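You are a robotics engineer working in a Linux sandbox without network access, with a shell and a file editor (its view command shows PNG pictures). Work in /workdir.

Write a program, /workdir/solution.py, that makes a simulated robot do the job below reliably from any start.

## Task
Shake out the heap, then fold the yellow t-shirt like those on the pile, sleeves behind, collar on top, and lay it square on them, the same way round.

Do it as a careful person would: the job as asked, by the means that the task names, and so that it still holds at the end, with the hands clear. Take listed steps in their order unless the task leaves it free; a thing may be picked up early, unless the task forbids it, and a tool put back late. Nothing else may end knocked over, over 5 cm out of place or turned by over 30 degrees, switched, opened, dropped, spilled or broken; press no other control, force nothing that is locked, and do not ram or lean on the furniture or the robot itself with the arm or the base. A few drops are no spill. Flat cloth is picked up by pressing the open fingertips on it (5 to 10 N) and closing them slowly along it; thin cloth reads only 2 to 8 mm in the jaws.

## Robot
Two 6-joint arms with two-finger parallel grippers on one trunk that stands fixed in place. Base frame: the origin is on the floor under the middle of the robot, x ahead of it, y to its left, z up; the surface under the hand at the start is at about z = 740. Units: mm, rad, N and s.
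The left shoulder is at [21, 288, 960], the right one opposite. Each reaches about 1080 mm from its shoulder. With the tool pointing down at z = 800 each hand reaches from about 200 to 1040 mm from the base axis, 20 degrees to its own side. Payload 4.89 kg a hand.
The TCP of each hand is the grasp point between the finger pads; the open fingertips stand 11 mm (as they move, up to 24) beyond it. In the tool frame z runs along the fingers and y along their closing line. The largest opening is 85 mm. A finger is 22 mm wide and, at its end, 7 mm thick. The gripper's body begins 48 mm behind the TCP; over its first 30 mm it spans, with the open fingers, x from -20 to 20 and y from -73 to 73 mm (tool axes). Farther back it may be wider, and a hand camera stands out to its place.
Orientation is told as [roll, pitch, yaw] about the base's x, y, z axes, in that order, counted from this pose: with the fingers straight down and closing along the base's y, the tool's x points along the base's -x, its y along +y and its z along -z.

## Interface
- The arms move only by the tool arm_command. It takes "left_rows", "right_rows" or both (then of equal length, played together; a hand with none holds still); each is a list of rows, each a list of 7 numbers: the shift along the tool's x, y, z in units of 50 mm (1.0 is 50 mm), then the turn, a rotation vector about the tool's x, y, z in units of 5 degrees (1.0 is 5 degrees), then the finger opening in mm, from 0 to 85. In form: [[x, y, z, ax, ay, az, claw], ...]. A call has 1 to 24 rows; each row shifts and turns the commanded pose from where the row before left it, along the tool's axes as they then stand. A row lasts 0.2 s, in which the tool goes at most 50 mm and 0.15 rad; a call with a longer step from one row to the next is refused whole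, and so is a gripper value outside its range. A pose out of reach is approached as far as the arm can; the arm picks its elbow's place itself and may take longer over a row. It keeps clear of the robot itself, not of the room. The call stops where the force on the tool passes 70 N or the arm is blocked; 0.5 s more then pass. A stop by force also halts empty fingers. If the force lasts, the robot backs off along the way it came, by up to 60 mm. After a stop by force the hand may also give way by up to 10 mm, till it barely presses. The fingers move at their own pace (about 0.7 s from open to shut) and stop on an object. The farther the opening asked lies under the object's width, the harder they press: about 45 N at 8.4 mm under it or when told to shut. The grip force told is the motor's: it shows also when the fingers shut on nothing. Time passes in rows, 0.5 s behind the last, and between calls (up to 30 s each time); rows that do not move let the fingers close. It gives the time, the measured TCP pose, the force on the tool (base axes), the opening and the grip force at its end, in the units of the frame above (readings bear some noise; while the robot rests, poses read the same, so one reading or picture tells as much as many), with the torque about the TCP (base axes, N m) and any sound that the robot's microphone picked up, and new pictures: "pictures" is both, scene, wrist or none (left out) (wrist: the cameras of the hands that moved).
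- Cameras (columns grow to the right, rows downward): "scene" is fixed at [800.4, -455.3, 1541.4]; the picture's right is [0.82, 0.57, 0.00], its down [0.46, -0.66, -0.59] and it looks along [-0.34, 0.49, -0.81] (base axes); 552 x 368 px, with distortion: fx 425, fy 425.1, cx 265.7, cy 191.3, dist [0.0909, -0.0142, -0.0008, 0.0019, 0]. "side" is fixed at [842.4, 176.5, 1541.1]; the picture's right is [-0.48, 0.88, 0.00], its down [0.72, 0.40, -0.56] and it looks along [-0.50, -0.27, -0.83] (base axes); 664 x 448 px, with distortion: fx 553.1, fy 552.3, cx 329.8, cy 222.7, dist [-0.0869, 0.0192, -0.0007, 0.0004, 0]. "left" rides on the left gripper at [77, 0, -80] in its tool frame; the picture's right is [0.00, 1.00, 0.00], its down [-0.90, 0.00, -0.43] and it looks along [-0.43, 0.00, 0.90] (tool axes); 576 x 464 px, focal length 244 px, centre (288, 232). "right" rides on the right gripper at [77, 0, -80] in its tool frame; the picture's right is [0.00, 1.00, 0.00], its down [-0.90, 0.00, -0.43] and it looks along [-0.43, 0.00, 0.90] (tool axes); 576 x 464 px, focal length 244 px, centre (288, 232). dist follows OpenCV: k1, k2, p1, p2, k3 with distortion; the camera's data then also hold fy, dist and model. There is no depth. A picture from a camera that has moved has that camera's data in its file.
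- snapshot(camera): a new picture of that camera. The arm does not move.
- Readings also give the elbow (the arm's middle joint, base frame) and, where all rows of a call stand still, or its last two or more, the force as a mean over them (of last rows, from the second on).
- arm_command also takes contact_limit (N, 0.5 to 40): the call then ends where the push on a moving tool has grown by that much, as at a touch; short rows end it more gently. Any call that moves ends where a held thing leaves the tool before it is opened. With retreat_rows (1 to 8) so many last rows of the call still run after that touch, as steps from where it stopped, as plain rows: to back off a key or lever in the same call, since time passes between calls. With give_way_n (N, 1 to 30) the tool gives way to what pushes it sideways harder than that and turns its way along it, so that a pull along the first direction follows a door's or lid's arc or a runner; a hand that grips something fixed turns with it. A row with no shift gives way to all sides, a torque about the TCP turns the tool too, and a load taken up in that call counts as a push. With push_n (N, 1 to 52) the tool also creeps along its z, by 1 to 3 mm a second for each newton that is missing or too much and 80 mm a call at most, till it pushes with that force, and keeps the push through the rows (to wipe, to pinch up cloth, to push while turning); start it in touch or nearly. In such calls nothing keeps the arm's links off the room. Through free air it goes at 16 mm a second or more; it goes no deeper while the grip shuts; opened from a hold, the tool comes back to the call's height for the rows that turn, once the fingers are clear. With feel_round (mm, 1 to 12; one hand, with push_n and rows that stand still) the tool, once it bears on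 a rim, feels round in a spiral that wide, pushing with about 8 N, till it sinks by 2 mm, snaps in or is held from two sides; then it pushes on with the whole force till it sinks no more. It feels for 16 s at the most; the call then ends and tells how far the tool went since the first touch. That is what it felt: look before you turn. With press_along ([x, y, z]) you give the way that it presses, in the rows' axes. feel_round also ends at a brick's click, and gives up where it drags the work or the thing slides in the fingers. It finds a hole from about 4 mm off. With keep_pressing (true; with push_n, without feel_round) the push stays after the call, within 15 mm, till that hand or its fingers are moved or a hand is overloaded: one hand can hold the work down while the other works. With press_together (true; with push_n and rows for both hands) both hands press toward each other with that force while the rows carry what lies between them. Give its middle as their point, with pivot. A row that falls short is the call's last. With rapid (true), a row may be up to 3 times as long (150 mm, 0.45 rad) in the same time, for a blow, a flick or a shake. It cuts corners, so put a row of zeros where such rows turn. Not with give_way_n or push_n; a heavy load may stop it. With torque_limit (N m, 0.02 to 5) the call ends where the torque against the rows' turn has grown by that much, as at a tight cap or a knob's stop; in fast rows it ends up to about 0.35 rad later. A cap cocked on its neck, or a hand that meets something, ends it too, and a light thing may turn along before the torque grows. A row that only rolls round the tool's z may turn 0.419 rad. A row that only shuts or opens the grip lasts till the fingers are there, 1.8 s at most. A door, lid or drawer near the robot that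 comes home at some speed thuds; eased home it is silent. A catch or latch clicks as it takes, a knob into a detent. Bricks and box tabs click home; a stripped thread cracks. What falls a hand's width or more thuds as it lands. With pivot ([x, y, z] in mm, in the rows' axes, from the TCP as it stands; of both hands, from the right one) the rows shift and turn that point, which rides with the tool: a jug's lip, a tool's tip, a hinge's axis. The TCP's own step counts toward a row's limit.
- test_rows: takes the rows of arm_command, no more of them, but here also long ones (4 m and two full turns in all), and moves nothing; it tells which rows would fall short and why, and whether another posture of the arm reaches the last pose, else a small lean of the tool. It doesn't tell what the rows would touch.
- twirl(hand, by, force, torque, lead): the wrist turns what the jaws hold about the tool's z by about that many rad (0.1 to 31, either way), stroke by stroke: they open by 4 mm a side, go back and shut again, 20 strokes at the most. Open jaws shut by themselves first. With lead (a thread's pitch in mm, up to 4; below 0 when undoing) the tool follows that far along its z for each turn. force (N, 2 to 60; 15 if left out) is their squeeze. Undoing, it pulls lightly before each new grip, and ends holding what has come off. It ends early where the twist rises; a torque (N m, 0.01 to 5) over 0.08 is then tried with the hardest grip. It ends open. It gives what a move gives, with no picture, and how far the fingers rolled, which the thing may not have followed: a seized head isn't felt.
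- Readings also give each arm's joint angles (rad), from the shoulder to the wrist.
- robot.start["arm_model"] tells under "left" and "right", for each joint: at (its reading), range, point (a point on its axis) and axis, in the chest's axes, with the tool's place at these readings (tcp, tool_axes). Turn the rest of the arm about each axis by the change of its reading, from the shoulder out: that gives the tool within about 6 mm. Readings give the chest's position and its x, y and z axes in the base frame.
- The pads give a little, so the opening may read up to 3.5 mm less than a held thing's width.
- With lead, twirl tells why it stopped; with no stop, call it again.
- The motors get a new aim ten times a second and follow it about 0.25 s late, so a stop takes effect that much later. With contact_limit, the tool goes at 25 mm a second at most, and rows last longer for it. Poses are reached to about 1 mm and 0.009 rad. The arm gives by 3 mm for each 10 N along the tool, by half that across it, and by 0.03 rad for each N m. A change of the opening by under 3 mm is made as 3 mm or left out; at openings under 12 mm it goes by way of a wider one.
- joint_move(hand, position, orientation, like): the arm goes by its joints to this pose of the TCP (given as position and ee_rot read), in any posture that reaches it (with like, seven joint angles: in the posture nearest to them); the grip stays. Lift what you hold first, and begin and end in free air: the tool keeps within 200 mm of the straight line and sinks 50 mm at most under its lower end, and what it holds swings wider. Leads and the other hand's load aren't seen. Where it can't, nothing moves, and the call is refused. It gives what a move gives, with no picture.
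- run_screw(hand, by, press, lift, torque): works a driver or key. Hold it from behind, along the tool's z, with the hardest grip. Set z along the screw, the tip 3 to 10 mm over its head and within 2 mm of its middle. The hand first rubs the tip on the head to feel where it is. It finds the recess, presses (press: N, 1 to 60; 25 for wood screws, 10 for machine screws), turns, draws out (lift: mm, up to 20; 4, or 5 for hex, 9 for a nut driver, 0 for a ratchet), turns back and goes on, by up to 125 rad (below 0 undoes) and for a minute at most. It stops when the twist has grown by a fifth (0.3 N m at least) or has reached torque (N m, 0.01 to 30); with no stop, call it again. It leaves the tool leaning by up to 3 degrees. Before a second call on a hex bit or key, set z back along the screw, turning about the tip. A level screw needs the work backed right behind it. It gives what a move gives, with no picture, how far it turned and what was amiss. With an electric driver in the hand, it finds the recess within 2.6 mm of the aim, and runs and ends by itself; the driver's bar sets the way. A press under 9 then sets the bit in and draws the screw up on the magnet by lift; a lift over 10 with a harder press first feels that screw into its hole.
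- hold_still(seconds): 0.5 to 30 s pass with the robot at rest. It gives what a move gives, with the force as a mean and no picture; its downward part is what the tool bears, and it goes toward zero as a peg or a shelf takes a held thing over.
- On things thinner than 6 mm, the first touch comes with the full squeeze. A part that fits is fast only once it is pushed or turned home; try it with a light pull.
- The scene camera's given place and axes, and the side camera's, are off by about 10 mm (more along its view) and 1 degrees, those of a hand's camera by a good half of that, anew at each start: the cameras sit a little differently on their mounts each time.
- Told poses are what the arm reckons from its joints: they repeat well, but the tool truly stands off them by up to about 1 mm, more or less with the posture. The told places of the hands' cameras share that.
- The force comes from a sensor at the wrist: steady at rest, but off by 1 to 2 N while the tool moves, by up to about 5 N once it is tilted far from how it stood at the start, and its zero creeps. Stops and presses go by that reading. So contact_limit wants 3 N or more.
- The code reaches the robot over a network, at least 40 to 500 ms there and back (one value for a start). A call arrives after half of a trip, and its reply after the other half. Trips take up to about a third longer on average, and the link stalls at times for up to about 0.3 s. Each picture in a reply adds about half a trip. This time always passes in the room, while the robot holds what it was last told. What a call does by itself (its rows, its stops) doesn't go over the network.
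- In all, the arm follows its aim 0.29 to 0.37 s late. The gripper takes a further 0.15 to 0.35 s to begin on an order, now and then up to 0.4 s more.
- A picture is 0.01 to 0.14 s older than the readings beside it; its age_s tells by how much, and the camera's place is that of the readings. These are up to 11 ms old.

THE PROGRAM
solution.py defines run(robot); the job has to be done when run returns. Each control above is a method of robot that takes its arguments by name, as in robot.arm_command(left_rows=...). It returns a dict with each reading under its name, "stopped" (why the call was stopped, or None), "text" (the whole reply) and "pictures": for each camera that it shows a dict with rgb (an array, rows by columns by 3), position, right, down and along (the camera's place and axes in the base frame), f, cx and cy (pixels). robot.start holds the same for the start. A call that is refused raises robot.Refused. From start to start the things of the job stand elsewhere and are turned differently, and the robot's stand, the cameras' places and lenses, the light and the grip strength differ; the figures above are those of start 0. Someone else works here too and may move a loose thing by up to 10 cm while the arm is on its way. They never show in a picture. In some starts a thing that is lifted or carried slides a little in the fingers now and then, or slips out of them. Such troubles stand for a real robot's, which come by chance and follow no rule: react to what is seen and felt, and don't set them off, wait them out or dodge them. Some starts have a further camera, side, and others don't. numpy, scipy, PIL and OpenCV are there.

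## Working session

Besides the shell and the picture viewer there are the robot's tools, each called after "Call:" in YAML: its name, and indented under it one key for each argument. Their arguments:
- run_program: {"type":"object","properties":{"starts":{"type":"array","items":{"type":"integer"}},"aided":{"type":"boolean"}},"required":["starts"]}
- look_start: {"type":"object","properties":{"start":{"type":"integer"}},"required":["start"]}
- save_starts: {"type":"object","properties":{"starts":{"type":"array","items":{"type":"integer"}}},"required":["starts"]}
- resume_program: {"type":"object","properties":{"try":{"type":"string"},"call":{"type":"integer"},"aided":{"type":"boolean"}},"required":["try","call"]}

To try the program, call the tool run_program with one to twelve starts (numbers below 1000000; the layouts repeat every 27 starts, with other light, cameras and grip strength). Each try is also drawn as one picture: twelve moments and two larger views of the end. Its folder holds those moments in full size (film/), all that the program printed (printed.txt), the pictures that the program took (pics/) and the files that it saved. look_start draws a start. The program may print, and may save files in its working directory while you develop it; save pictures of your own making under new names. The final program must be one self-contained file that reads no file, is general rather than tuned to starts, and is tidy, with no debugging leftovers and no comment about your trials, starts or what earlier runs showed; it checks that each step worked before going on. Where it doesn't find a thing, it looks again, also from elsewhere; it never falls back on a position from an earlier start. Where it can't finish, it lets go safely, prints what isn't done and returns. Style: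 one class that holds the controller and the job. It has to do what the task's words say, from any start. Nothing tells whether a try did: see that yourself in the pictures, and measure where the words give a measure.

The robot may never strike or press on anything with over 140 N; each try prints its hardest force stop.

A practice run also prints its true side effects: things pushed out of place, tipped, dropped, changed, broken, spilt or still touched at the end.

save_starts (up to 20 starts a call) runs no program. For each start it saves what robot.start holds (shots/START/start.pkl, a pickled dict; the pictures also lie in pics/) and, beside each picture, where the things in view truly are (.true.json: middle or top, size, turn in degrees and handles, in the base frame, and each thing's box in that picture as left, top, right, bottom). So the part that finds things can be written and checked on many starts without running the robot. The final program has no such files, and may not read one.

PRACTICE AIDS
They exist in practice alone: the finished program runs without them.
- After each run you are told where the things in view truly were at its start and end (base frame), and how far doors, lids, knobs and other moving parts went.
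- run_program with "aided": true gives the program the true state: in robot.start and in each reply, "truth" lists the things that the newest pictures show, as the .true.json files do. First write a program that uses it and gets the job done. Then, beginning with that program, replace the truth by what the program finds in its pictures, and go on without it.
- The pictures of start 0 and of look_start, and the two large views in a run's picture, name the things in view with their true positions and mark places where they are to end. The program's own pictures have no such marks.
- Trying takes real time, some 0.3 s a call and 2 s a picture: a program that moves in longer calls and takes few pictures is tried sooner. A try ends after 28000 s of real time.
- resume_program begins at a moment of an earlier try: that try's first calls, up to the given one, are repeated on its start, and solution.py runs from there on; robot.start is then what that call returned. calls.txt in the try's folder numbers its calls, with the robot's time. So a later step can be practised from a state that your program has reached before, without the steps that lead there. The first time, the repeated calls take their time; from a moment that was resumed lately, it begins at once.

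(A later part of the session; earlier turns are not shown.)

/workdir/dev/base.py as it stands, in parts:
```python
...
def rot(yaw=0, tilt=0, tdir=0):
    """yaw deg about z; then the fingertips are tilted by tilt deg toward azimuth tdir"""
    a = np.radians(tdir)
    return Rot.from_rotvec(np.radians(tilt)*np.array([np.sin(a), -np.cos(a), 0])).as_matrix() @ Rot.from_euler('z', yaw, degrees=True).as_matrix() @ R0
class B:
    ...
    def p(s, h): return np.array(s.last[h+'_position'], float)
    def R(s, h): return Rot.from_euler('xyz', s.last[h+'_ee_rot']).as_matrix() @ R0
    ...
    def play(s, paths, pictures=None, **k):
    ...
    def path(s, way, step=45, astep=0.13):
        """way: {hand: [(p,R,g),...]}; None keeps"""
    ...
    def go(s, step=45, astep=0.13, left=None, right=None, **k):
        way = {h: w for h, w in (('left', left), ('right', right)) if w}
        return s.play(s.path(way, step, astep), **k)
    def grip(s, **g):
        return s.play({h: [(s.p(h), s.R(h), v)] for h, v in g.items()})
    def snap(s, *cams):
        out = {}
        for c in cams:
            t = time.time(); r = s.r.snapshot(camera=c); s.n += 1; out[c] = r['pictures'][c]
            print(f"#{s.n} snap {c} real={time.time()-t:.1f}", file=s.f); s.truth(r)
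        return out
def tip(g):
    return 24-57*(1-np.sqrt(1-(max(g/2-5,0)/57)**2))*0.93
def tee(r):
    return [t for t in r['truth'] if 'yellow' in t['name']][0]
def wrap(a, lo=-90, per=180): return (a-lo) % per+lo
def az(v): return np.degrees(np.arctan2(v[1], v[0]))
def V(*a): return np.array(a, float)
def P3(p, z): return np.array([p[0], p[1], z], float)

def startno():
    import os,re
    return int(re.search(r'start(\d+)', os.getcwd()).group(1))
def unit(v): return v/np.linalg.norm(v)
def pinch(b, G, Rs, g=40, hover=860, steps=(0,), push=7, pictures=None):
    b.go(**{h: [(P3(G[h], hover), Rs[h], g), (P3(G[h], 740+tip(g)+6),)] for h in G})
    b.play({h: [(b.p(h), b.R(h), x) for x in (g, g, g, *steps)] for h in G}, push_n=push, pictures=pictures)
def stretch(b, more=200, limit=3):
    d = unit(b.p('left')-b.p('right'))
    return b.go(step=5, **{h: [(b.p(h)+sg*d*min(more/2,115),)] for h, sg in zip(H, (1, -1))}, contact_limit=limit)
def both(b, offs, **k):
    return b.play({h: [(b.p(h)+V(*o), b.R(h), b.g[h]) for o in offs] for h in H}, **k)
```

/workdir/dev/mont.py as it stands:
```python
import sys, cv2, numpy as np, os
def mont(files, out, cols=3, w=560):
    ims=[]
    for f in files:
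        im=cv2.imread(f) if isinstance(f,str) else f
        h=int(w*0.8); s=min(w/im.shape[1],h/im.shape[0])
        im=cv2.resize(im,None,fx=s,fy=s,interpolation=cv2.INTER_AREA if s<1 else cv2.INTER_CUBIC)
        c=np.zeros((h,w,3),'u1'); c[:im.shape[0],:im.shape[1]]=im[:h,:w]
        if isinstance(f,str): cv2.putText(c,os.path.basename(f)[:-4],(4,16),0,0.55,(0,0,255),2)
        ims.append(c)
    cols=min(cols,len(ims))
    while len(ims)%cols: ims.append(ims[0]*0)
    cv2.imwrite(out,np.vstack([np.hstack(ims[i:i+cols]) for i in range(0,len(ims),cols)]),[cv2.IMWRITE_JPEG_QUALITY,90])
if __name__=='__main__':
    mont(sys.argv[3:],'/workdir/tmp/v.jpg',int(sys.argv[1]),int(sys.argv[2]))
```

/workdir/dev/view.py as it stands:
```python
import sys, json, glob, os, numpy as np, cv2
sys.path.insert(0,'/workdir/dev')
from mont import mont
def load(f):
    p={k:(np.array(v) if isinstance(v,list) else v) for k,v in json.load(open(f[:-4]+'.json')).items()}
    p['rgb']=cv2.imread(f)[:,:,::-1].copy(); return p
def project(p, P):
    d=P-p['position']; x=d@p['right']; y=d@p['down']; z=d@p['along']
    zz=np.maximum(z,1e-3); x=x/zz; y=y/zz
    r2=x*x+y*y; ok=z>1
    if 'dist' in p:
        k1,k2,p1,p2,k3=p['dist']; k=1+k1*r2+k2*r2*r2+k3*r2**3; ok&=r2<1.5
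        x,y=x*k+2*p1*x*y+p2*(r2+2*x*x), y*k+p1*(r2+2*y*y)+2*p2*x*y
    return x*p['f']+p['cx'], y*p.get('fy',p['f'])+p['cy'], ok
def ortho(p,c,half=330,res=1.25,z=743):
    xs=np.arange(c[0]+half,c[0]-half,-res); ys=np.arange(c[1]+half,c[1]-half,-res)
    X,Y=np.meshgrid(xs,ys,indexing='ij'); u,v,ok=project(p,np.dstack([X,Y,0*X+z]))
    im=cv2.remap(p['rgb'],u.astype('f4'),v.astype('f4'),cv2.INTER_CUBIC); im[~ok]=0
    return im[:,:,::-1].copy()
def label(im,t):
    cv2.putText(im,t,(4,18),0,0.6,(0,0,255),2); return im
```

View /workdir/tmp/v.jpg

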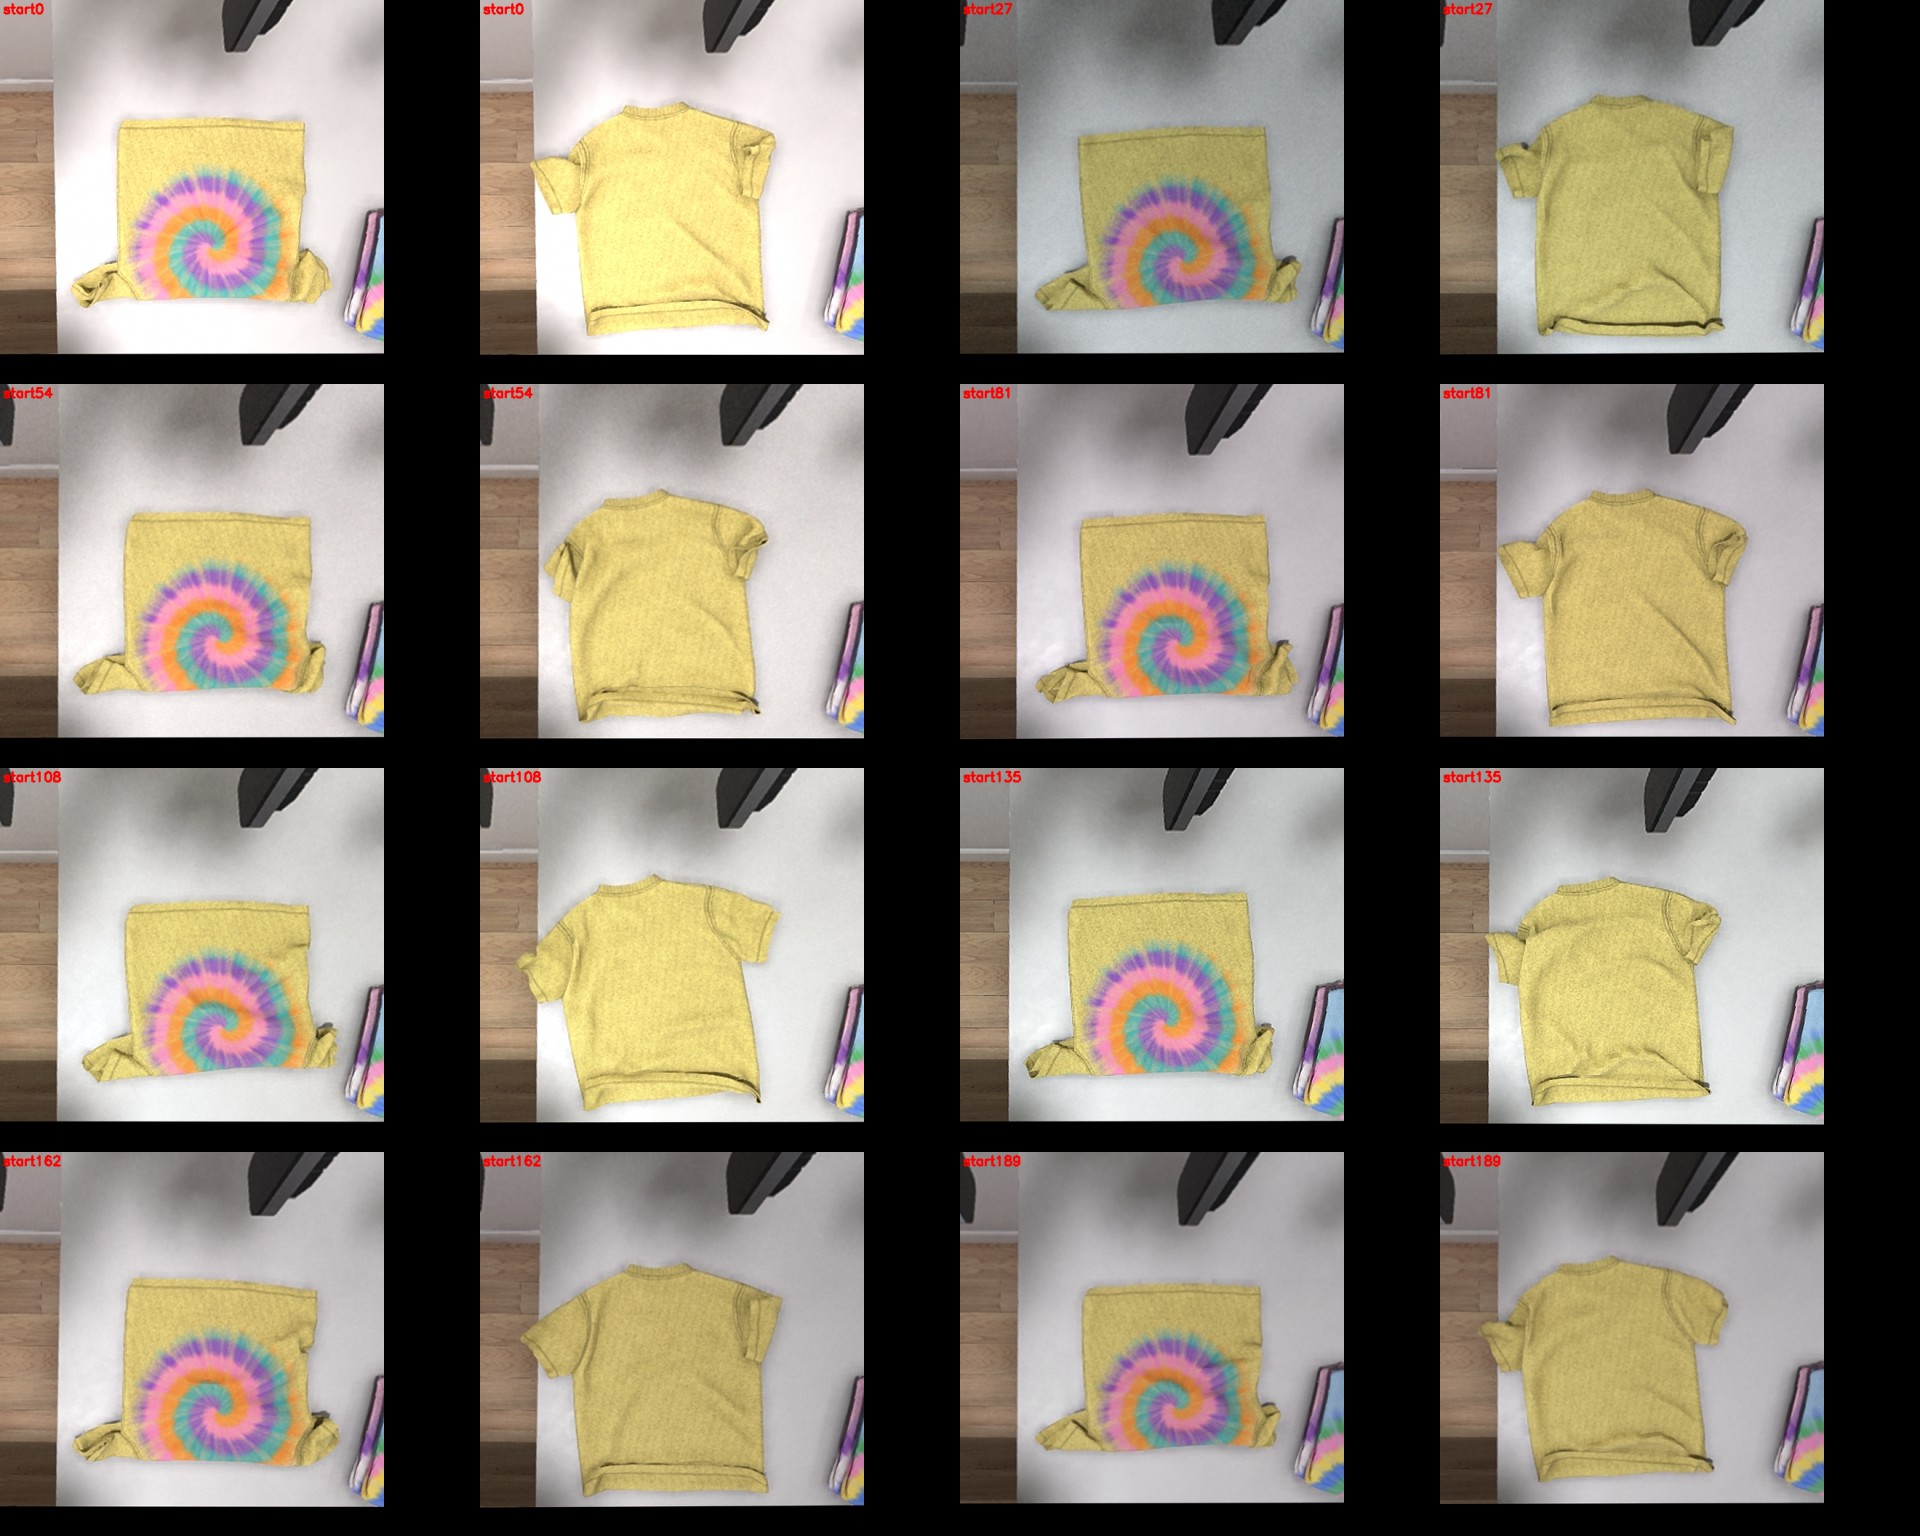

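```bash
cd /workdir; python3 - <<'E'
import sys; sys.path.insert(0,'dev')
from view import *
ims=[]
r='runs/006_start162'
fs=sorted(glob.glob(r+'/pics/*_left.png')); print(fs)
def grid(im,c,half,res):
    for k in range(-6,7):
        a=int((half+k*50)/res)
        im[a:a+1,::3]=(255,0,0); im[::3,a:a+1]=(255,0,0)
    return im
for f in (fs[1],fs[-1]): ims.append(grid(ortho(load(f),(520,-150),300,0.75),0,300,0.75))
fs2=sorted(glob.glob(r+'/pics/*_right.png'))
ims.append(np.hstack([cv2.imread(fs[2])[100:400,90:490],cv2.imread(fs2[2])[100:400,90:490]]))
a=cv2.imread(sorted(glob.glob('runs/006_start27/pics/*_scene.png'))[-1]); 
ims.append(a)
mont(ims,'tmp/v.jpg',2,900)
E
```

```text
['runs/006_start162/pics/000_left.png', 'runs/006_start162/pics/011_left.png', 'runs/006_start162/pics/013_left.png', 'runs/006_start162/pics/022_left.png']
```

View /workdir/tmp/v.jpg

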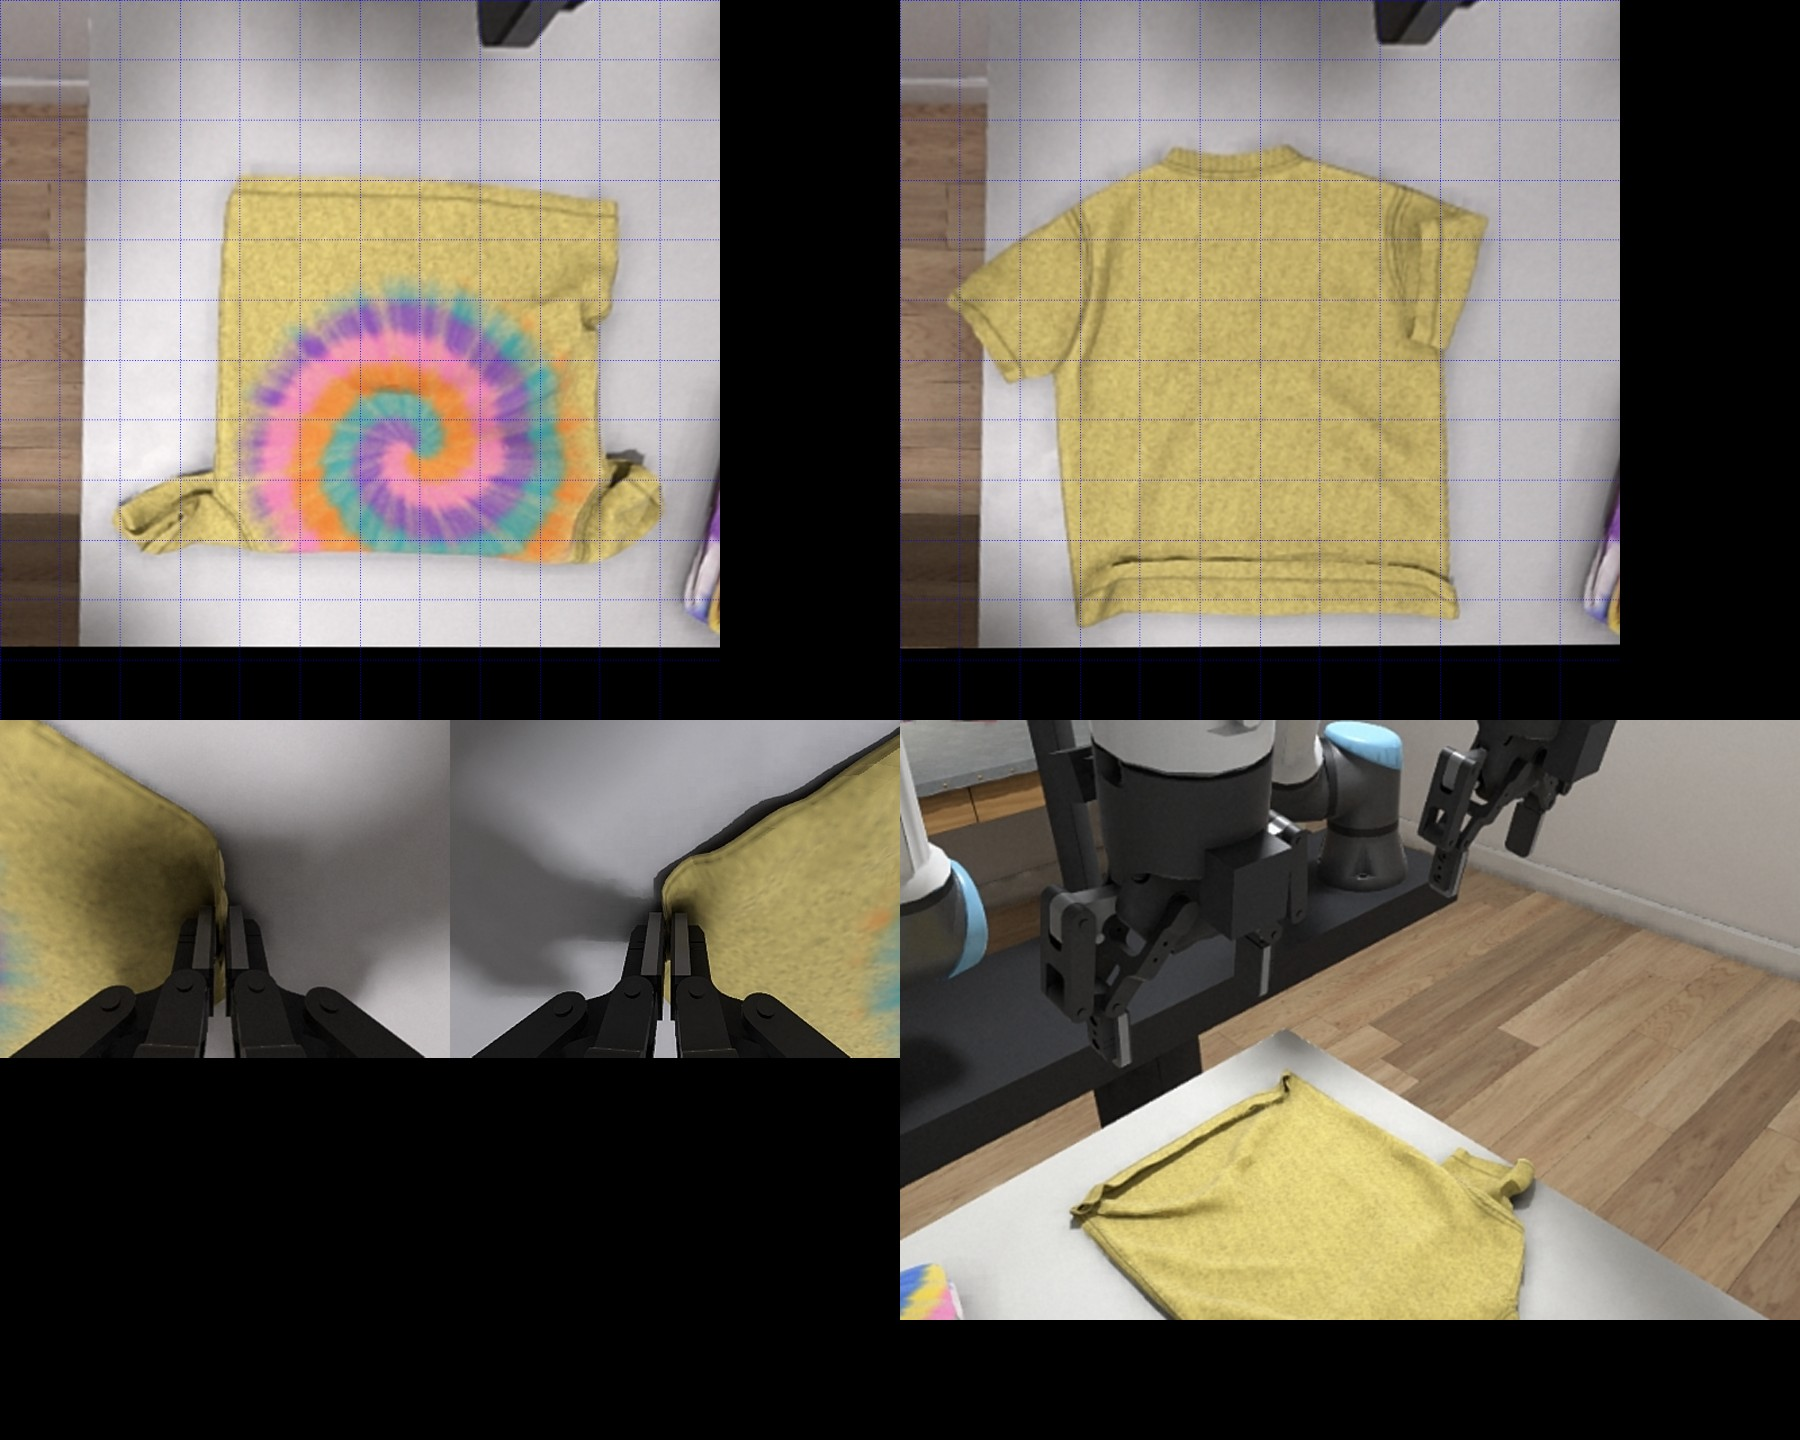

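```bash
cd /workdir; cat >> dev/base.py <<'E'
UP = V(0,0,1)
def chain(h, p, R):
    sg = 1 if h == 'left' else -1
    base = V(60, 420*sg, 960); W = p-242*R[:, 2]; d = (W-base)[:2]; D = np.linalg.norm(d)
    a = np.arctan2(d[1], d[0])+sg*np.arcsin(min(134/D, 1))
    e = V(np.cos(a), np.sin(a), 0); ax = V(-e[1], e[0], 0)
    n = unit(np.cross(R[:, 2], ax)); w1 = W-100*n
    reach = np.hypot((w1-base)@e, w1[2]-960)
    q7 = np.arctan2(R[:, 1]@n, -R[:, 0]@n)
    return reach, q7
def lean(h, p, R, lim=795):
    base = V(60, 420 if h == 'left' else -420)
    a = np.radians(az(p[:2]-base))
    for t in range(0, 70, 2):
        Q = Rot.from_rotvec(np.radians(t)*V(np.sin(a), -np.cos(a), 0)).as_matrix()@R
        if chain(h, p, Q)[0] < lim: return Q
    return Q
def tilt(R, t, d):
    a = np.radians(az(d))
    return Rot.from_rotvec(np.radians(t)*V(np.sin(a), -np.cos(a), 0)).as_matrix()@R
def at(xy, z, R, g=0):
    """TCP that puts the fingertips at xy, height z above the table"""
    return P3(xy, 740+z)-R[:, 2]*tip(g)
def perp(v): return V(-v[1], v[0])
E
cat > dev/e4.py <<'E'
SG = dict(left=1, right=-1)
def look(b, c, hands=H):
    way = {h: [(b.p(h)+V(0,0,80), None), ([c[0]-30, c[1]+(0 if h=='left' else -330), 1120], rot(0,8,180), 85)] for h in H}
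    return b.go(**way, pictures='wrist')
def shake(b, pictures=None):
    both(b, [(-70,0,35),(-70,0,0),(70,0,-35),(70,0,0)]*2+[(0,0,0)]*2, rapid=True, pictures=pictures)
def release(b, D, g=22):
    b.play({h: [(b.p(h), b.R(h), g)] for h in D})
    b.go(step=15, **{h: [(b.p(h)+P3(D[h]*22, 8),), (b.p(h)+P3(D[h]*35, 50),)] for h in D})
def run(robot):
    b = B(robot); t = tee(robot.start); k = startno()//27
    c = V(*t['centre'][:2]); s = sorted([V(*q[:2]) for q in t['own_corners'][2:]], key=lambda q: -q[1])
    G = {}; Y = {}
    for h, q in zip(H, s):
        d = unit(c-q); G[h] = q+5*d; Y[h] = rot(wrap(az(d)-90))
    pinch(b, G, Y, 40, 900)
    m = V(700, -170)
    b.go(**{h: [(P3(G[h], 900),), (P3(m+SG[h]*V(0, 170), 1130), rot(0))] for h in H})
    stretch(b)
    w = (b.p('left')-b.p('right'))[1]/2
    b.go(**{h: [(P3(V(420,m[1]+SG[h]*w), 790),), (P3(V(400,m[1]+SG[h]*w), 772),)] for h in H})
    b.grip(left=40, right=40)
    t = tee(look(b, (560,-150)))
    # hem
    s = sorted([V(*q[:2]) for q in t['own_corners'][:2]], key=lambda q: -q[1]); c = V(*t['centre'][:2])
    u = unit(s[0]-s[1]); n = perp(u); n = n*np.sign(n@(c-s[0]))
    for h, q in zip(H, s):
        G[h] = q+[0, 8, -5][k%3]*n-SG[h]*u*14; Y[h] = rot(wrap(az(n)-90, 0 if h=='right' else -180))
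    pinch(b, G, Y, 36, 830, pictures='wrist')
    w = np.linalg.norm(G['left']-G['right'])/2; m = V(700, -160)
    Y = {h: rot(-90*SG[h]) for h in H}
    top = {h: P3(m+SG[h]*V(0, w), 1230) for h in H}
    b.go(**{h: [(P3(G[h], 850),), (top[h], lean(h, top[h]+V(0,0,20), Y[h]))] for h in H})
    shake(b, 'scene')
    T = [35, 0, 50, 20][k//3%4]
    E = {h: tilt(Y[h], T, V(1,0)) for h in H}
    b.go(step=35, **{h: [(at(V(370,m[1]+SG[h]*w), 50, E[h]), E[h]), (at(V(300,m[1]+SG[h]*w), 12, E[h]),)] for h in H})
    release(b, {h: V(-1,0) for h in H})
    t = tee(look(b, (520,-150)))
    # side folds
    hem = sorted([V(*q[:2]) for q in t['own_corners'][:2]], key=lambda q: -q[1]); neck = V(*t['neck'][:2])
    o = (hem[0]+hem[1])/2; a = unit(neck-o); u = perp(a)
    for i, sg in enumerate((1, -1)):
        hc = sorted([V(*q[:2]) for q in t['own_corners'][:2]], key=lambda q: -q[1])[i]
        sl = sorted([V(*q[:2]) for q in t['own_corners'][2:]], key=lambda q: -q[1])[i]
        hs, hh = (('left', 'right'), ('right', 'left'))[i]
        G = {hs: sl-sg*u*15-a*15, hh: hc-sg*u*4+a*15}
        Y = {hs: rot(wrap(az(u)-90)+180*0), hh: rot(wrap(az(u)-90))}
        pinch(b, G, Y, 36, 850)
        F = 88
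        goal = {hs: o+a*315+sg*u*(2*F-235), hh: o+a*15+sg*u*(2*F-152)}
        way = {h: [] for h in H}
        for f in np.linspace(0, 1, 9)[1:]:
            for h in H:
                xy = G[h]+(goal[h]-G[h])*(1-np.cos(np.pi*f))/2; r = np.linalg.norm(goal[h]-G[h])/2
                Q = tilt(Y[h], 30*f, sg*u)
                way[h].append((at(xy, np.sin(np.pi*f)*r*0.7+14*f, Q), Q))
        b.go(step=30, **way)
        release(b, {h: -sg*u for h in H})
        t = tee(look(b, (520,-150)))
    # half fold
    hc = [V(*q[:2]) for q in t['own_corners'][:2]]; neck = V(*t['neck'][:2])
    o = o+a*(((hc[0]+hc[1])/2-o)@a); L = (neck-o)@a
    hands = H if k%2 == 0 else ('left',)
    G = {h: o+a*6+(SG[h]*u*66 if len(hands) == 2 else 0) for h in hands}
    Y = {h: tilt(rot(az(a)-90*SG[h]), 10 if len(hands) == 2 else 0, -SG[h]*u) for h in hands}
    pinch(b, G, Y, 40, 850)
    way = {h: [] for h in hands}; span = L-12
    for f in np.linspace(0, 1, 11)[1:]:
        for h in hands:
            Q = tilt(Y[h], 30*f, -a)
            way[h].append((at(G[h]+a*span*(1-np.cos(np.pi*f))/2, np.sin(np.pi*f)*span*0.35+22*f, Q), Q))
    b.go(step=35, **way)
    release(b, {h: a for h in hands})
    t = tee(look(b, (600,-150)))
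    # transfer
    cs = np.array(t['corners'])[:, :2]; e = np.sort((cs-o)@a)[:2].mean()
    print('corners', t['corners'], 'e', e, file=b.f)
    h = 'right'; g = 60
    mid = o+u*(((cs-o)@u).mean())+a*e
    b.go(left=[([560,250,1100], rot(0))])
    Yr = rot(wrap(az(a)-90, 0))
    pinch(b, {h: mid+a*15}, {h: Yr}, g, 850, pictures='wrist')
    pile = [x for x in robot.start['truth'] if 'blue' in x['name']][0]
    pc = V(*pile['centre'][:2]); pa = V(np.cos(np.radians(pile['yaw']+90)), np.sin(np.radians(pile['yaw']+90)))
    b.go(step=25, right=[(P3(mid+a*60, 880),), (P3(mid+a*140, 1040),)], pictures='scene')
    # hand turns half round so that the collar half comes on top
    Yn = rot(az(pa)-90); Ym = rot(az(pa))
    b.go(right=[(P3((mid+a*140+pc)/2, 1060), Ym), (P3(pc+pa*110, 1060), Yn)], pictures='scene')
    b.snap('side')
    Q = tilt(Yn, 35, pa)
    b.go(step=25, right=[(at(pc+pa*100, 42+215, Yn), Yn), (at(pc-pa*40, 42+80, Q), Q), (at(pc-pa*90, 42+14, Q), Q)])
    release(b, {h: -pa}, 35)
    b.go(right=[(b.p(h)+V(0,0,100),), (P3(pc+V(20,0), 1000), rot(0,15,180), 85)], pictures='both')
    b.snap('side')
E
cat dev/base.py dev/e4.py > solution.py; python3 - <<'E'
exec(open('/workdir/dev/base.py').read())
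print(chain('left',V(543.8,135.7,1105.1),rot(0)), chain('right',V(651.6,-373.5,1040.4),rot(0)), chain('left',V(606.1,-94.6,1230),rot(0)), chain('left',V(767.9, 5.5, 1123.2),rot(0)))
import pickle; print(open('/workdir/shots/0/pics/000_scene.true.json').read()[:400])
E
```

```text
(np.float64(589.7425157535503), np.float64(-0.2901560772835858)) (np.float64(576.644651710465), np.float64(-0.14933318503745546)) (np.float64(818.2707267271176), np.float64(-0.5761652097543353)) (np.float64(816.8858202731493), np.float64(-0.3656300705741981))
{"time_s": 0.0, "things": [{"name": "yellow tie-dyed t-shirt", "centre": [654.0, -61.0, 774.0], "corners": [[583.0, 26.0, 776.0], [687.0, -177.0, 744.0], [729.0, -145.0, 747.0], [646.0, 64.0, 751.0]], "top_z": 857.0, "own_corners": [[732.0, -80.0, 742.0], [661.0, -67.0, 741.0], [642.0, 48.0, 741.0], [680.0, -151.0, 741.0]], "lies_open": 0.2, "neck": [580.0, -8.0, 748.0], "box": [275, 199, 357, 310
```

Call:
run_program:
  starts: [0,27,54,81,108,135,162,189,216,243,270,297]
  aided: true

```text
start 0: the program ran to its end; ended at 138 s after 45 calls; force stops 0; side effects: none; picture: runs/007_start0/film.png
truly, at the start (base frame, mm): yellow tie-dyed t-shirt middle [654.0, -61.0, 774.0], its own corners (two of the hem, then the upper outer ends) [[732.0, -80.0, 742.0], [661.0, -67.0, 741.0], [642.0, 48.0, 741.0], [680.0, -151.0, 741.0]], the middle of its top edge [580.0, -8.0, 748.0], 20% lying open; folded blue t-shirt middle [402.0, -516.0, 771.0], turned -105.0 degrees; folded pink t-shirt middle [407.0, -520.0, 750.0], turned -106.0 degrees
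truly, at the end (base frame, mm): yellow tie-dyed t-shirt middle [437.0, -541.0, 806.0], its own corners (two of the hem, then the upper outer ends) [[446.0, -460.0, 783.0], [297.0, -598.0, 769.0], [531.0, -623.0, 750.0], [506.0, -488.0, 805.0]], the middle of its top edge [517.0, -562.0, 796.0], 27% lying open; folded blue t-shirt middle [402.0, -516.0, 771.0], turned -105.0 degrees; folded pink t-shirt middle [407.0, -520.0, 750.0], turned -106.0 degrees

start 27: the program ran to its end; ended at 115 s after 45 calls; force stops 0; side effects: none; picture: runs/007_start27/film.png
truly, at the start (base frame, mm): yellow tie-dyed t-shirt middle [654.0, -61.0, 774.0], its own corners (two of the hem, then the upper outer ends) [[732.0, -81.0, 742.0], [661.0, -67.0, 741.0], [642.0, 48.0, 741.0], [680.0, -151.0, 741.0]], the middle of its top edge [580.0, -9.0, 748.0], 20% lying open; folded blue t-shirt middle [402.0, -517.0, 771.0], turned -105.0 degrees; folded pink t-shirt middle [407.0, -520.0, 750.0], turned -106.0 degrees
truly, at the end (base frame, mm): yellow tie-dyed t-shirt middle [431.0, -536.0, 806.0], its own corners (two of the hem, then the upper outer ends) [[402.0, -519.0, 802.0], [452.0, -545.0, 792.0], [508.0, -602.0, 741.0], [464.0, -457.0, 789.0]], the middle of its top edge [468.0, -563.0, 785.0], 24% lying open; folded blue t-shirt middle [402.0, -517.0, 771.0], turned -105.0 degrees; folded pink t-shirt middle [407.0, -520.0, 750.0], turned -106.0 degrees

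start 54: the program ran to its end; ended at 124 s after 45 calls; force stops 0; side effects: none; picture: runs/007_start54/film.png
truly, at the start (base frame, mm): yellow tie-dyed t-shirt middle [654.0, -61.0, 774.0], its own corners (two of the hem, then the upper outer ends) [[732.0, -81.0, 742.0], [661.0, -67.0, 741.0], [642.0, 48.0, 741.0], [680.0, -151.0, 741.0]], the middle of its top edge [580.0, -9.0, 748.0], 20% lying open; folded blue t-shirt middle [402.0, -517.0, 771.0], turned -105.0 degrees; folded pink t-shirt middle [407.0, -520.0, 750.0], turned -106.0 degrees
truly, at the end (base frame, mm): yellow tie-dyed t-shirt middle [438.0, -526.0, 799.0], its own corners (two of the hem, then the upper outer ends) [[408.0, -496.0, 802.0], [461.0, -591.0, 783.0], [536.0, -588.0, 747.0], [452.0, -419.0, 772.0]], the middle of its top edge [510.0, -534.0, 783.0], 27% lying open; folded blue t-shirt middle [402.0, -517.0, 771.0], turned -105.0 degrees; folded pink t-shirt middle [407.0, -520.0, 750.0], turned -106.0 degrees

start 81: the program crashed; ended at 76 s after 31 calls; force stops 1, the hardest at 70 N; side effects: none; picture: runs/007_start81/film.png
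truly, at the start (base frame, mm): yellow tie-dyed t-shirt middle [654.0, -61.0, 774.0], its own corners (two of the hem, then the upper outer ends) [[732.0, -81.0, 742.0], [661.0, -67.0, 741.0], [642.0, 48.0, 741.0], [680.0, -151.0, 741.0]], the middle of its top edge [580.0, -9.0, 748.0], 20% lying open; folded blue t-shirt middle [402.0, -517.0, 771.0], turned -105.0 degrees; folded pink t-shirt middle [407.0, -520.0, 750.0], turned -106.0 degrees
truly, at the end (base frame, mm): yellow tie-dyed t-shirt middle [501.0, -184.0, 748.0], its own corners (two of the hem, then the upper outer ends) [[289.0, -304.0, 750.0], [280.0, -150.0, 767.0], [604.0, -195.0, 761.0], [590.0, -334.0, 741.0]], the middle of its top edge [697.0, -123.0, 742.0], 62% lying open; folded blue t-shirt middle [402.0, -517.0, 771.0], turned -105.0 degrees; folded pink t-shirt middle [407.0, -520.0, 750.0], turned -106.0 degrees
Traceback (most recent call last):
  File "solution.py", line 184, in run
    b.go(step=35, **way)
    ~~~~^^^^^^^^^^^^^^^^
  File "solution.py", line 58, in go
    return s.play(s.path(way, step, astep), **k)
           ~~~~~~^^^^^^^^^^^^^^^^^^^^^^^^^^^^^^^
  File "solution.py", line 37, in play
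    r = s.call(**{h+'_rows': s.rows(h, P[i:i+24]) for h, P in paths.items()}, **kk)
  File "solution.py", line 18, in call
    r = s.r.arm_command(**k); s.last = r; s.n += 1
Refused: row 1 steps farther than a row can; nothing moved

start 108: the program ran to its end; ended at 128 s after 46 calls; force stops 2, the hardest at 96 N; side effects: none; picture: runs/007_start108/film.png
truly, at the start (base frame, mm): yellow tie-dyed t-shirt middle [654.0, -61.0, 774.0], its own corners (two of the hem, then the upper outer ends) [[732.0, -80.0, 742.0], [661.0, -67.0, 741.0], [642.0, 48.0, 741.0], [680.0, -151.0, 741.0]], the middle of its top edge [580.0, -8.0, 748.0], 20% lying open; folded blue t-shirt middle [402.0, -516.0, 771.0], turned -105.0 degrees; folded pink t-shirt middle [407.0, -520.0, 750.0], turned -106.0 degrees
truly, at the end (base frame, mm): yellow tie-dyed t-shirt middle [464.0, -485.0, 791.0], its own corners (two of the hem, then the upper outer ends) [[401.0, -445.0, 789.0], [419.0, -610.0, 784.0], [553.0, -437.0, 760.0], [446.0, -419.0, 763.0]], the middle of its top edge [492.0, -351.0, 743.0], 26% lying open; folded blue t-shirt middle [402.0, -516.0, 771.0], turned -105.0 degrees; folded pink t-shirt middle [407.0, -520.0, 750.0], turned -106.0 degrees

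start 135: the program crashed; ended at 70 s after 31 calls; force stops 1, the hardest at 72 N; side effects: none; picture: runs/007_start135/film.png
truly, at the start (base frame, mm): yellow tie-dyed t-shirt middle [654.0, -61.0, 774.0], its own corners (two of the hem, then the upper outer ends) [[732.0, -80.0, 742.0], [661.0, -67.0, 741.0], [642.0, 48.0, 741.0], [680.0, -151.0, 741.0]], the middle of its top edge [580.0, -8.0, 748.0], 20% lying open; folded blue t-shirt middle [402.0, -516.0, 771.0], turned -105.0 degrees; folded pink t-shirt middle [407.0, -520.0, 750.0], turned -106.0 degrees
truly, at the end (base frame, mm): yellow tie-dyed t-shirt middle [512.0, -183.0, 747.0], its own corners (two of the hem, then the upper outer ends) [[285.0, -292.0, 746.0], [296.0, -162.0, 749.0], [614.0, -220.0, 754.0], [618.0, -316.0, 750.0]], the middle of its top edge [708.0, -133.0, 742.0], 65% lying open; folded blue t-shirt middle [402.0, -516.0, 771.0], turned -105.0 degrees; folded pink t-shirt middle [407.0, -520.0, 750.0], turned -106.0 degrees
Traceback (most recent call last):
  File "solution.py", line 184, in run
    b.go(step=35, **way)
    ~~~~^^^^^^^^^^^^^^^^
  File "solution.py", line 58, in go
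    return s.play(s.path(way, step, astep), **k)
           ~~~~~~^^^^^^^^^^^^^^^^^^^^^^^^^^^^^^^
  File "solution.py", line 37, in play
    r = s.call(**{h+'_rows': s.rows(h, P[i:i+24]) for h, P in paths.items()}, **kk)
  File "solution.py", line 18, in call
    r = s.r.arm_command(**k); s.last = r; s.n += 1
Refused: row 1 steps farther than a row can; nothing moved

start 162: the program ran to its end; ended at 126 s after 45 calls; force stops 2, the hardest at 82 N; side effects: none; picture: runs/007_start162/film.png
truly, at the start (base frame, mm): yellow tie-dyed t-shirt middle [654.0, -61.0, 774.0], its own corners (two of the hem, then the upper outer ends) [[732.0, -80.0, 742.0], [661.0, -67.0, 741.0], [642.0, 48.0, 741.0], [680.0, -151.0, 741.0]], the middle of its top edge [580.0, -8.0, 748.0], 20% lying open; folded blue t-shirt middle [402.0, -516.0, 771.0], turned -105.0 degrees; folded pink t-shirt middle [407.0, -520.0, 750.0], turned -106.0 degrees
truly, at the end (base frame, mm): yellow tie-dyed t-shirt middle [419.0, -522.0, 811.0], its own corners (two of the hem, then the upper outer ends) [[337.0, -480.0, 814.0], [400.0, -654.0, 765.0], [564.0, -559.0, 742.0], [495.0, -488.0, 794.0]], the middle of its top edge [402.0, -528.0, 783.0], 24% lying open; folded blue t-shirt middle [402.0, -516.0, 771.0], turned -105.0 degrees; folded pink t-shirt middle [407.0, -520.0, 750.0], turned -106.0 degrees

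start 189: the program crashed; ended at 76 s after 31 calls; force stops 1, the hardest at 97 N; side effects: none; picture: runs/007_start189/film.png
truly, at the start (base frame, mm): yellow tie-dyed t-shirt middle [654.0, -61.0, 774.0], its own corners (two of the hem, then the upper outer ends) [[732.0, -81.0, 742.0], [661.0, -67.0, 741.0], [642.0, 48.0, 741.0], [680.0, -151.0, 741.0]], the middle of its top edge [580.0, -9.0, 748.0], 20% lying open; folded blue t-shirt middle [402.0, -517.0, 771.0], turned -105.0 degrees; folded pink t-shirt middle [407.0, -520.0, 750.0], turned -106.0 degrees
truly, at the end (base frame, mm): yellow tie-dyed t-shirt middle [568.0, -162.0, 752.0], its own corners (two of the hem, then the upper outer ends) [[473.0, -246.0, 792.0], [509.0, -62.0, 778.0], [694.0, -108.0, 787.0], [641.0, -334.0, 758.0]], the middle of its top edge [743.0, -129.0, 749.0], 53% lying open; folded blue t-shirt middle [402.0, -517.0, 771.0], turned -105.0 degrees; folded pink t-shirt middle [407.0, -520.0, 750.0], turned -106.0 degrees
Traceback (most recent call last):
  File "solution.py", line 184, in run
    b.go(step=35, **way)
    ~~~~^^^^^^^^^^^^^^^^
  File "solution.py", line 58, in go
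    return s.play(s.path(way, step, astep), **k)
           ~~~~~~^^^^^^^^^^^^^^^^^^^^^^^^^^^^^^^
  File "solution.py", line 37, in play
    r = s.call(**{h+'_rows': s.rows(h, P[i:i+24]) for h, P in paths.items()}, **kk)
  File "solution.py", line 18, in call
    r = s.r.arm_command(**k); s.last = r; s.n += 1
Refused: row 1 steps farther than a row can; nothing moved

start 216: the program ran to its end; ended at 113 s after 45 calls; force stops 0; side effects: none; picture: runs/007_start216/film.png
truly, at the start (base frame, mm): yellow tie-dyed t-shirt middle [654.0, -61.0, 774.0], its own corners (two of the hem, then the upper outer ends) [[732.0, -80.0, 742.0], [661.0, -67.0, 741.0], [642.0, 48.0, 741.0], [680.0, -151.0, 741.0]], the middle of its top edge [580.0, -8.0, 748.0], 20% lying open; folded blue t-shirt middle [402.0, -516.0, 771.0], turned -105.0 degrees; folded pink t-shirt middle [407.0, -520.0, 750.0], turned -106.0 degrees
truly, at the end (base frame, mm): yellow tie-dyed t-shirt middle [413.0, -541.0, 812.0], its own corners (two of the hem, then the upper outer ends) [[459.0, -493.0, 783.0], [447.0, -570.0, 783.0], [488.0, -606.0, 759.0], [482.0, -467.0, 792.0]], the middle of its top edge [446.0, -567.0, 810.0], 19% lying open; folded blue t-shirt middle [402.0, -516.0, 771.0], turned -105.0 degrees; folded pink t-shirt middle [407.0, -520.0, 750.0], turned -106.0 degrees

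start 243: the program ran to its end; ended at 115 s after 45 calls; force stops 0; side effects: none; picture: runs/007_start243/film.png
truly, at the start (base frame, mm): yellow tie-dyed t-shirt middle [654.0, -61.0, 774.0], its own corners (two of the hem, then the upper outer ends) [[732.0, -80.0, 742.0], [661.0, -67.0, 741.0], [642.0, 48.0, 741.0], [680.0, -151.0, 741.0]], the middle of its top edge [580.0, -8.0, 748.0], 20% lying open; folded blue t-shirt middle [402.0, -516.0, 771.0], turned -105.0 degrees
truly, at the end (base frame, mm): yellow tie-dyed t-shirt middle [424.0, -535.0, 818.0], its own corners (two of the hem, then the upper outer ends) [[407.0, -510.0, 783.0], [441.0, -598.0, 798.0], [390.0, -544.0, 803.0], [471.0, -467.0, 793.0]], the middle of its top edge [480.0, -519.0, 810.0], 18% lying open; folded blue t-shirt middle [402.0, -516.0, 771.0], turned -105.0 degrees; folded pink t-shirt middle [407.0, -520.0, 750.0], turned -106.0 degrees

start 270: the program ran to its end; ended at 126 s after 46 calls; force stops 1, the hardest at 83 N; side effects: none; picture: runs/007_start270/film.png
truly, at the start (base frame, mm): yellow tie-dyed t-shirt middle [654.0, -61.0, 774.0], its own corners (two of the hem, then the upper outer ends) [[732.0, -80.0, 742.0], [661.0, -67.0, 741.0], [642.0, 48.0, 741.0], [680.0, -151.0, 741.0]], the middle of its top edge [580.0, -8.0, 748.0], 20% lying open; folded blue t-shirt middle [402.0, -516.0, 771.0], turned -105.0 degrees; folded pink t-shirt middle [407.0, -520.0, 750.0], turned -106.0 degrees
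truly, at the end (base frame, mm): yellow tie-dyed t-shirt middle [475.0, -508.0, 788.0], its own corners (two of the hem, then the upper outer ends) [[379.0, -441.0, 804.0], [449.0, -594.0, 785.0], [572.0, -432.0, 741.0], [398.0, -451.0, 793.0]], the middle of its top edge [602.0, -397.0, 756.0], 31% lying open; folded blue t-shirt middle [402.0, -516.0, 771.0], turned -105.0 degrees; folded pink t-shirt middle [407.0, -520.0, 750.0], turned -106.0 degrees

start 297: the program ran to its end; ended at 108 s after 45 calls; force stops 0; side effects: none; picture: runs/007_start297/film.png
truly, at the start (base frame, mm): yellow tie-dyed t-shirt middle [654.0, -61.0, 774.0], its own corners (two of the hem, then the upper outer ends) [[732.0, -80.0, 742.0], [661.0, -67.0, 741.0], [642.0, 48.0, 741.0], [680.0, -151.0, 741.0]], the middle of its top edge [580.0, -8.0, 748.0], 20% lying open; folded blue t-shirt middle [402.0, -516.0, 771.0], turned -105.0 degrees; folded pink t-shirt middle [407.0, -520.0, 750.0], turned -106.0 degrees
truly, at the end (base frame, mm): yellow tie-dyed t-shirt middle [457.0, -543.0, 800.0], its own corners (two of the hem, then the upper outer ends) [[428.0, -423.0, 777.0], [451.0, -561.0, 791.0], [511.0, -615.0, 752.0], [506.0, -488.0, 792.0]], the middle of its top edge [481.0, -564.0, 783.0], 25% lying open; folded blue t-shirt middle [402.0, -516.0, 771.0], turned -105.0 degrees; folded pink t-shirt middle [407.0, -520.0, 750.0], turned -106.0 degrees
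```

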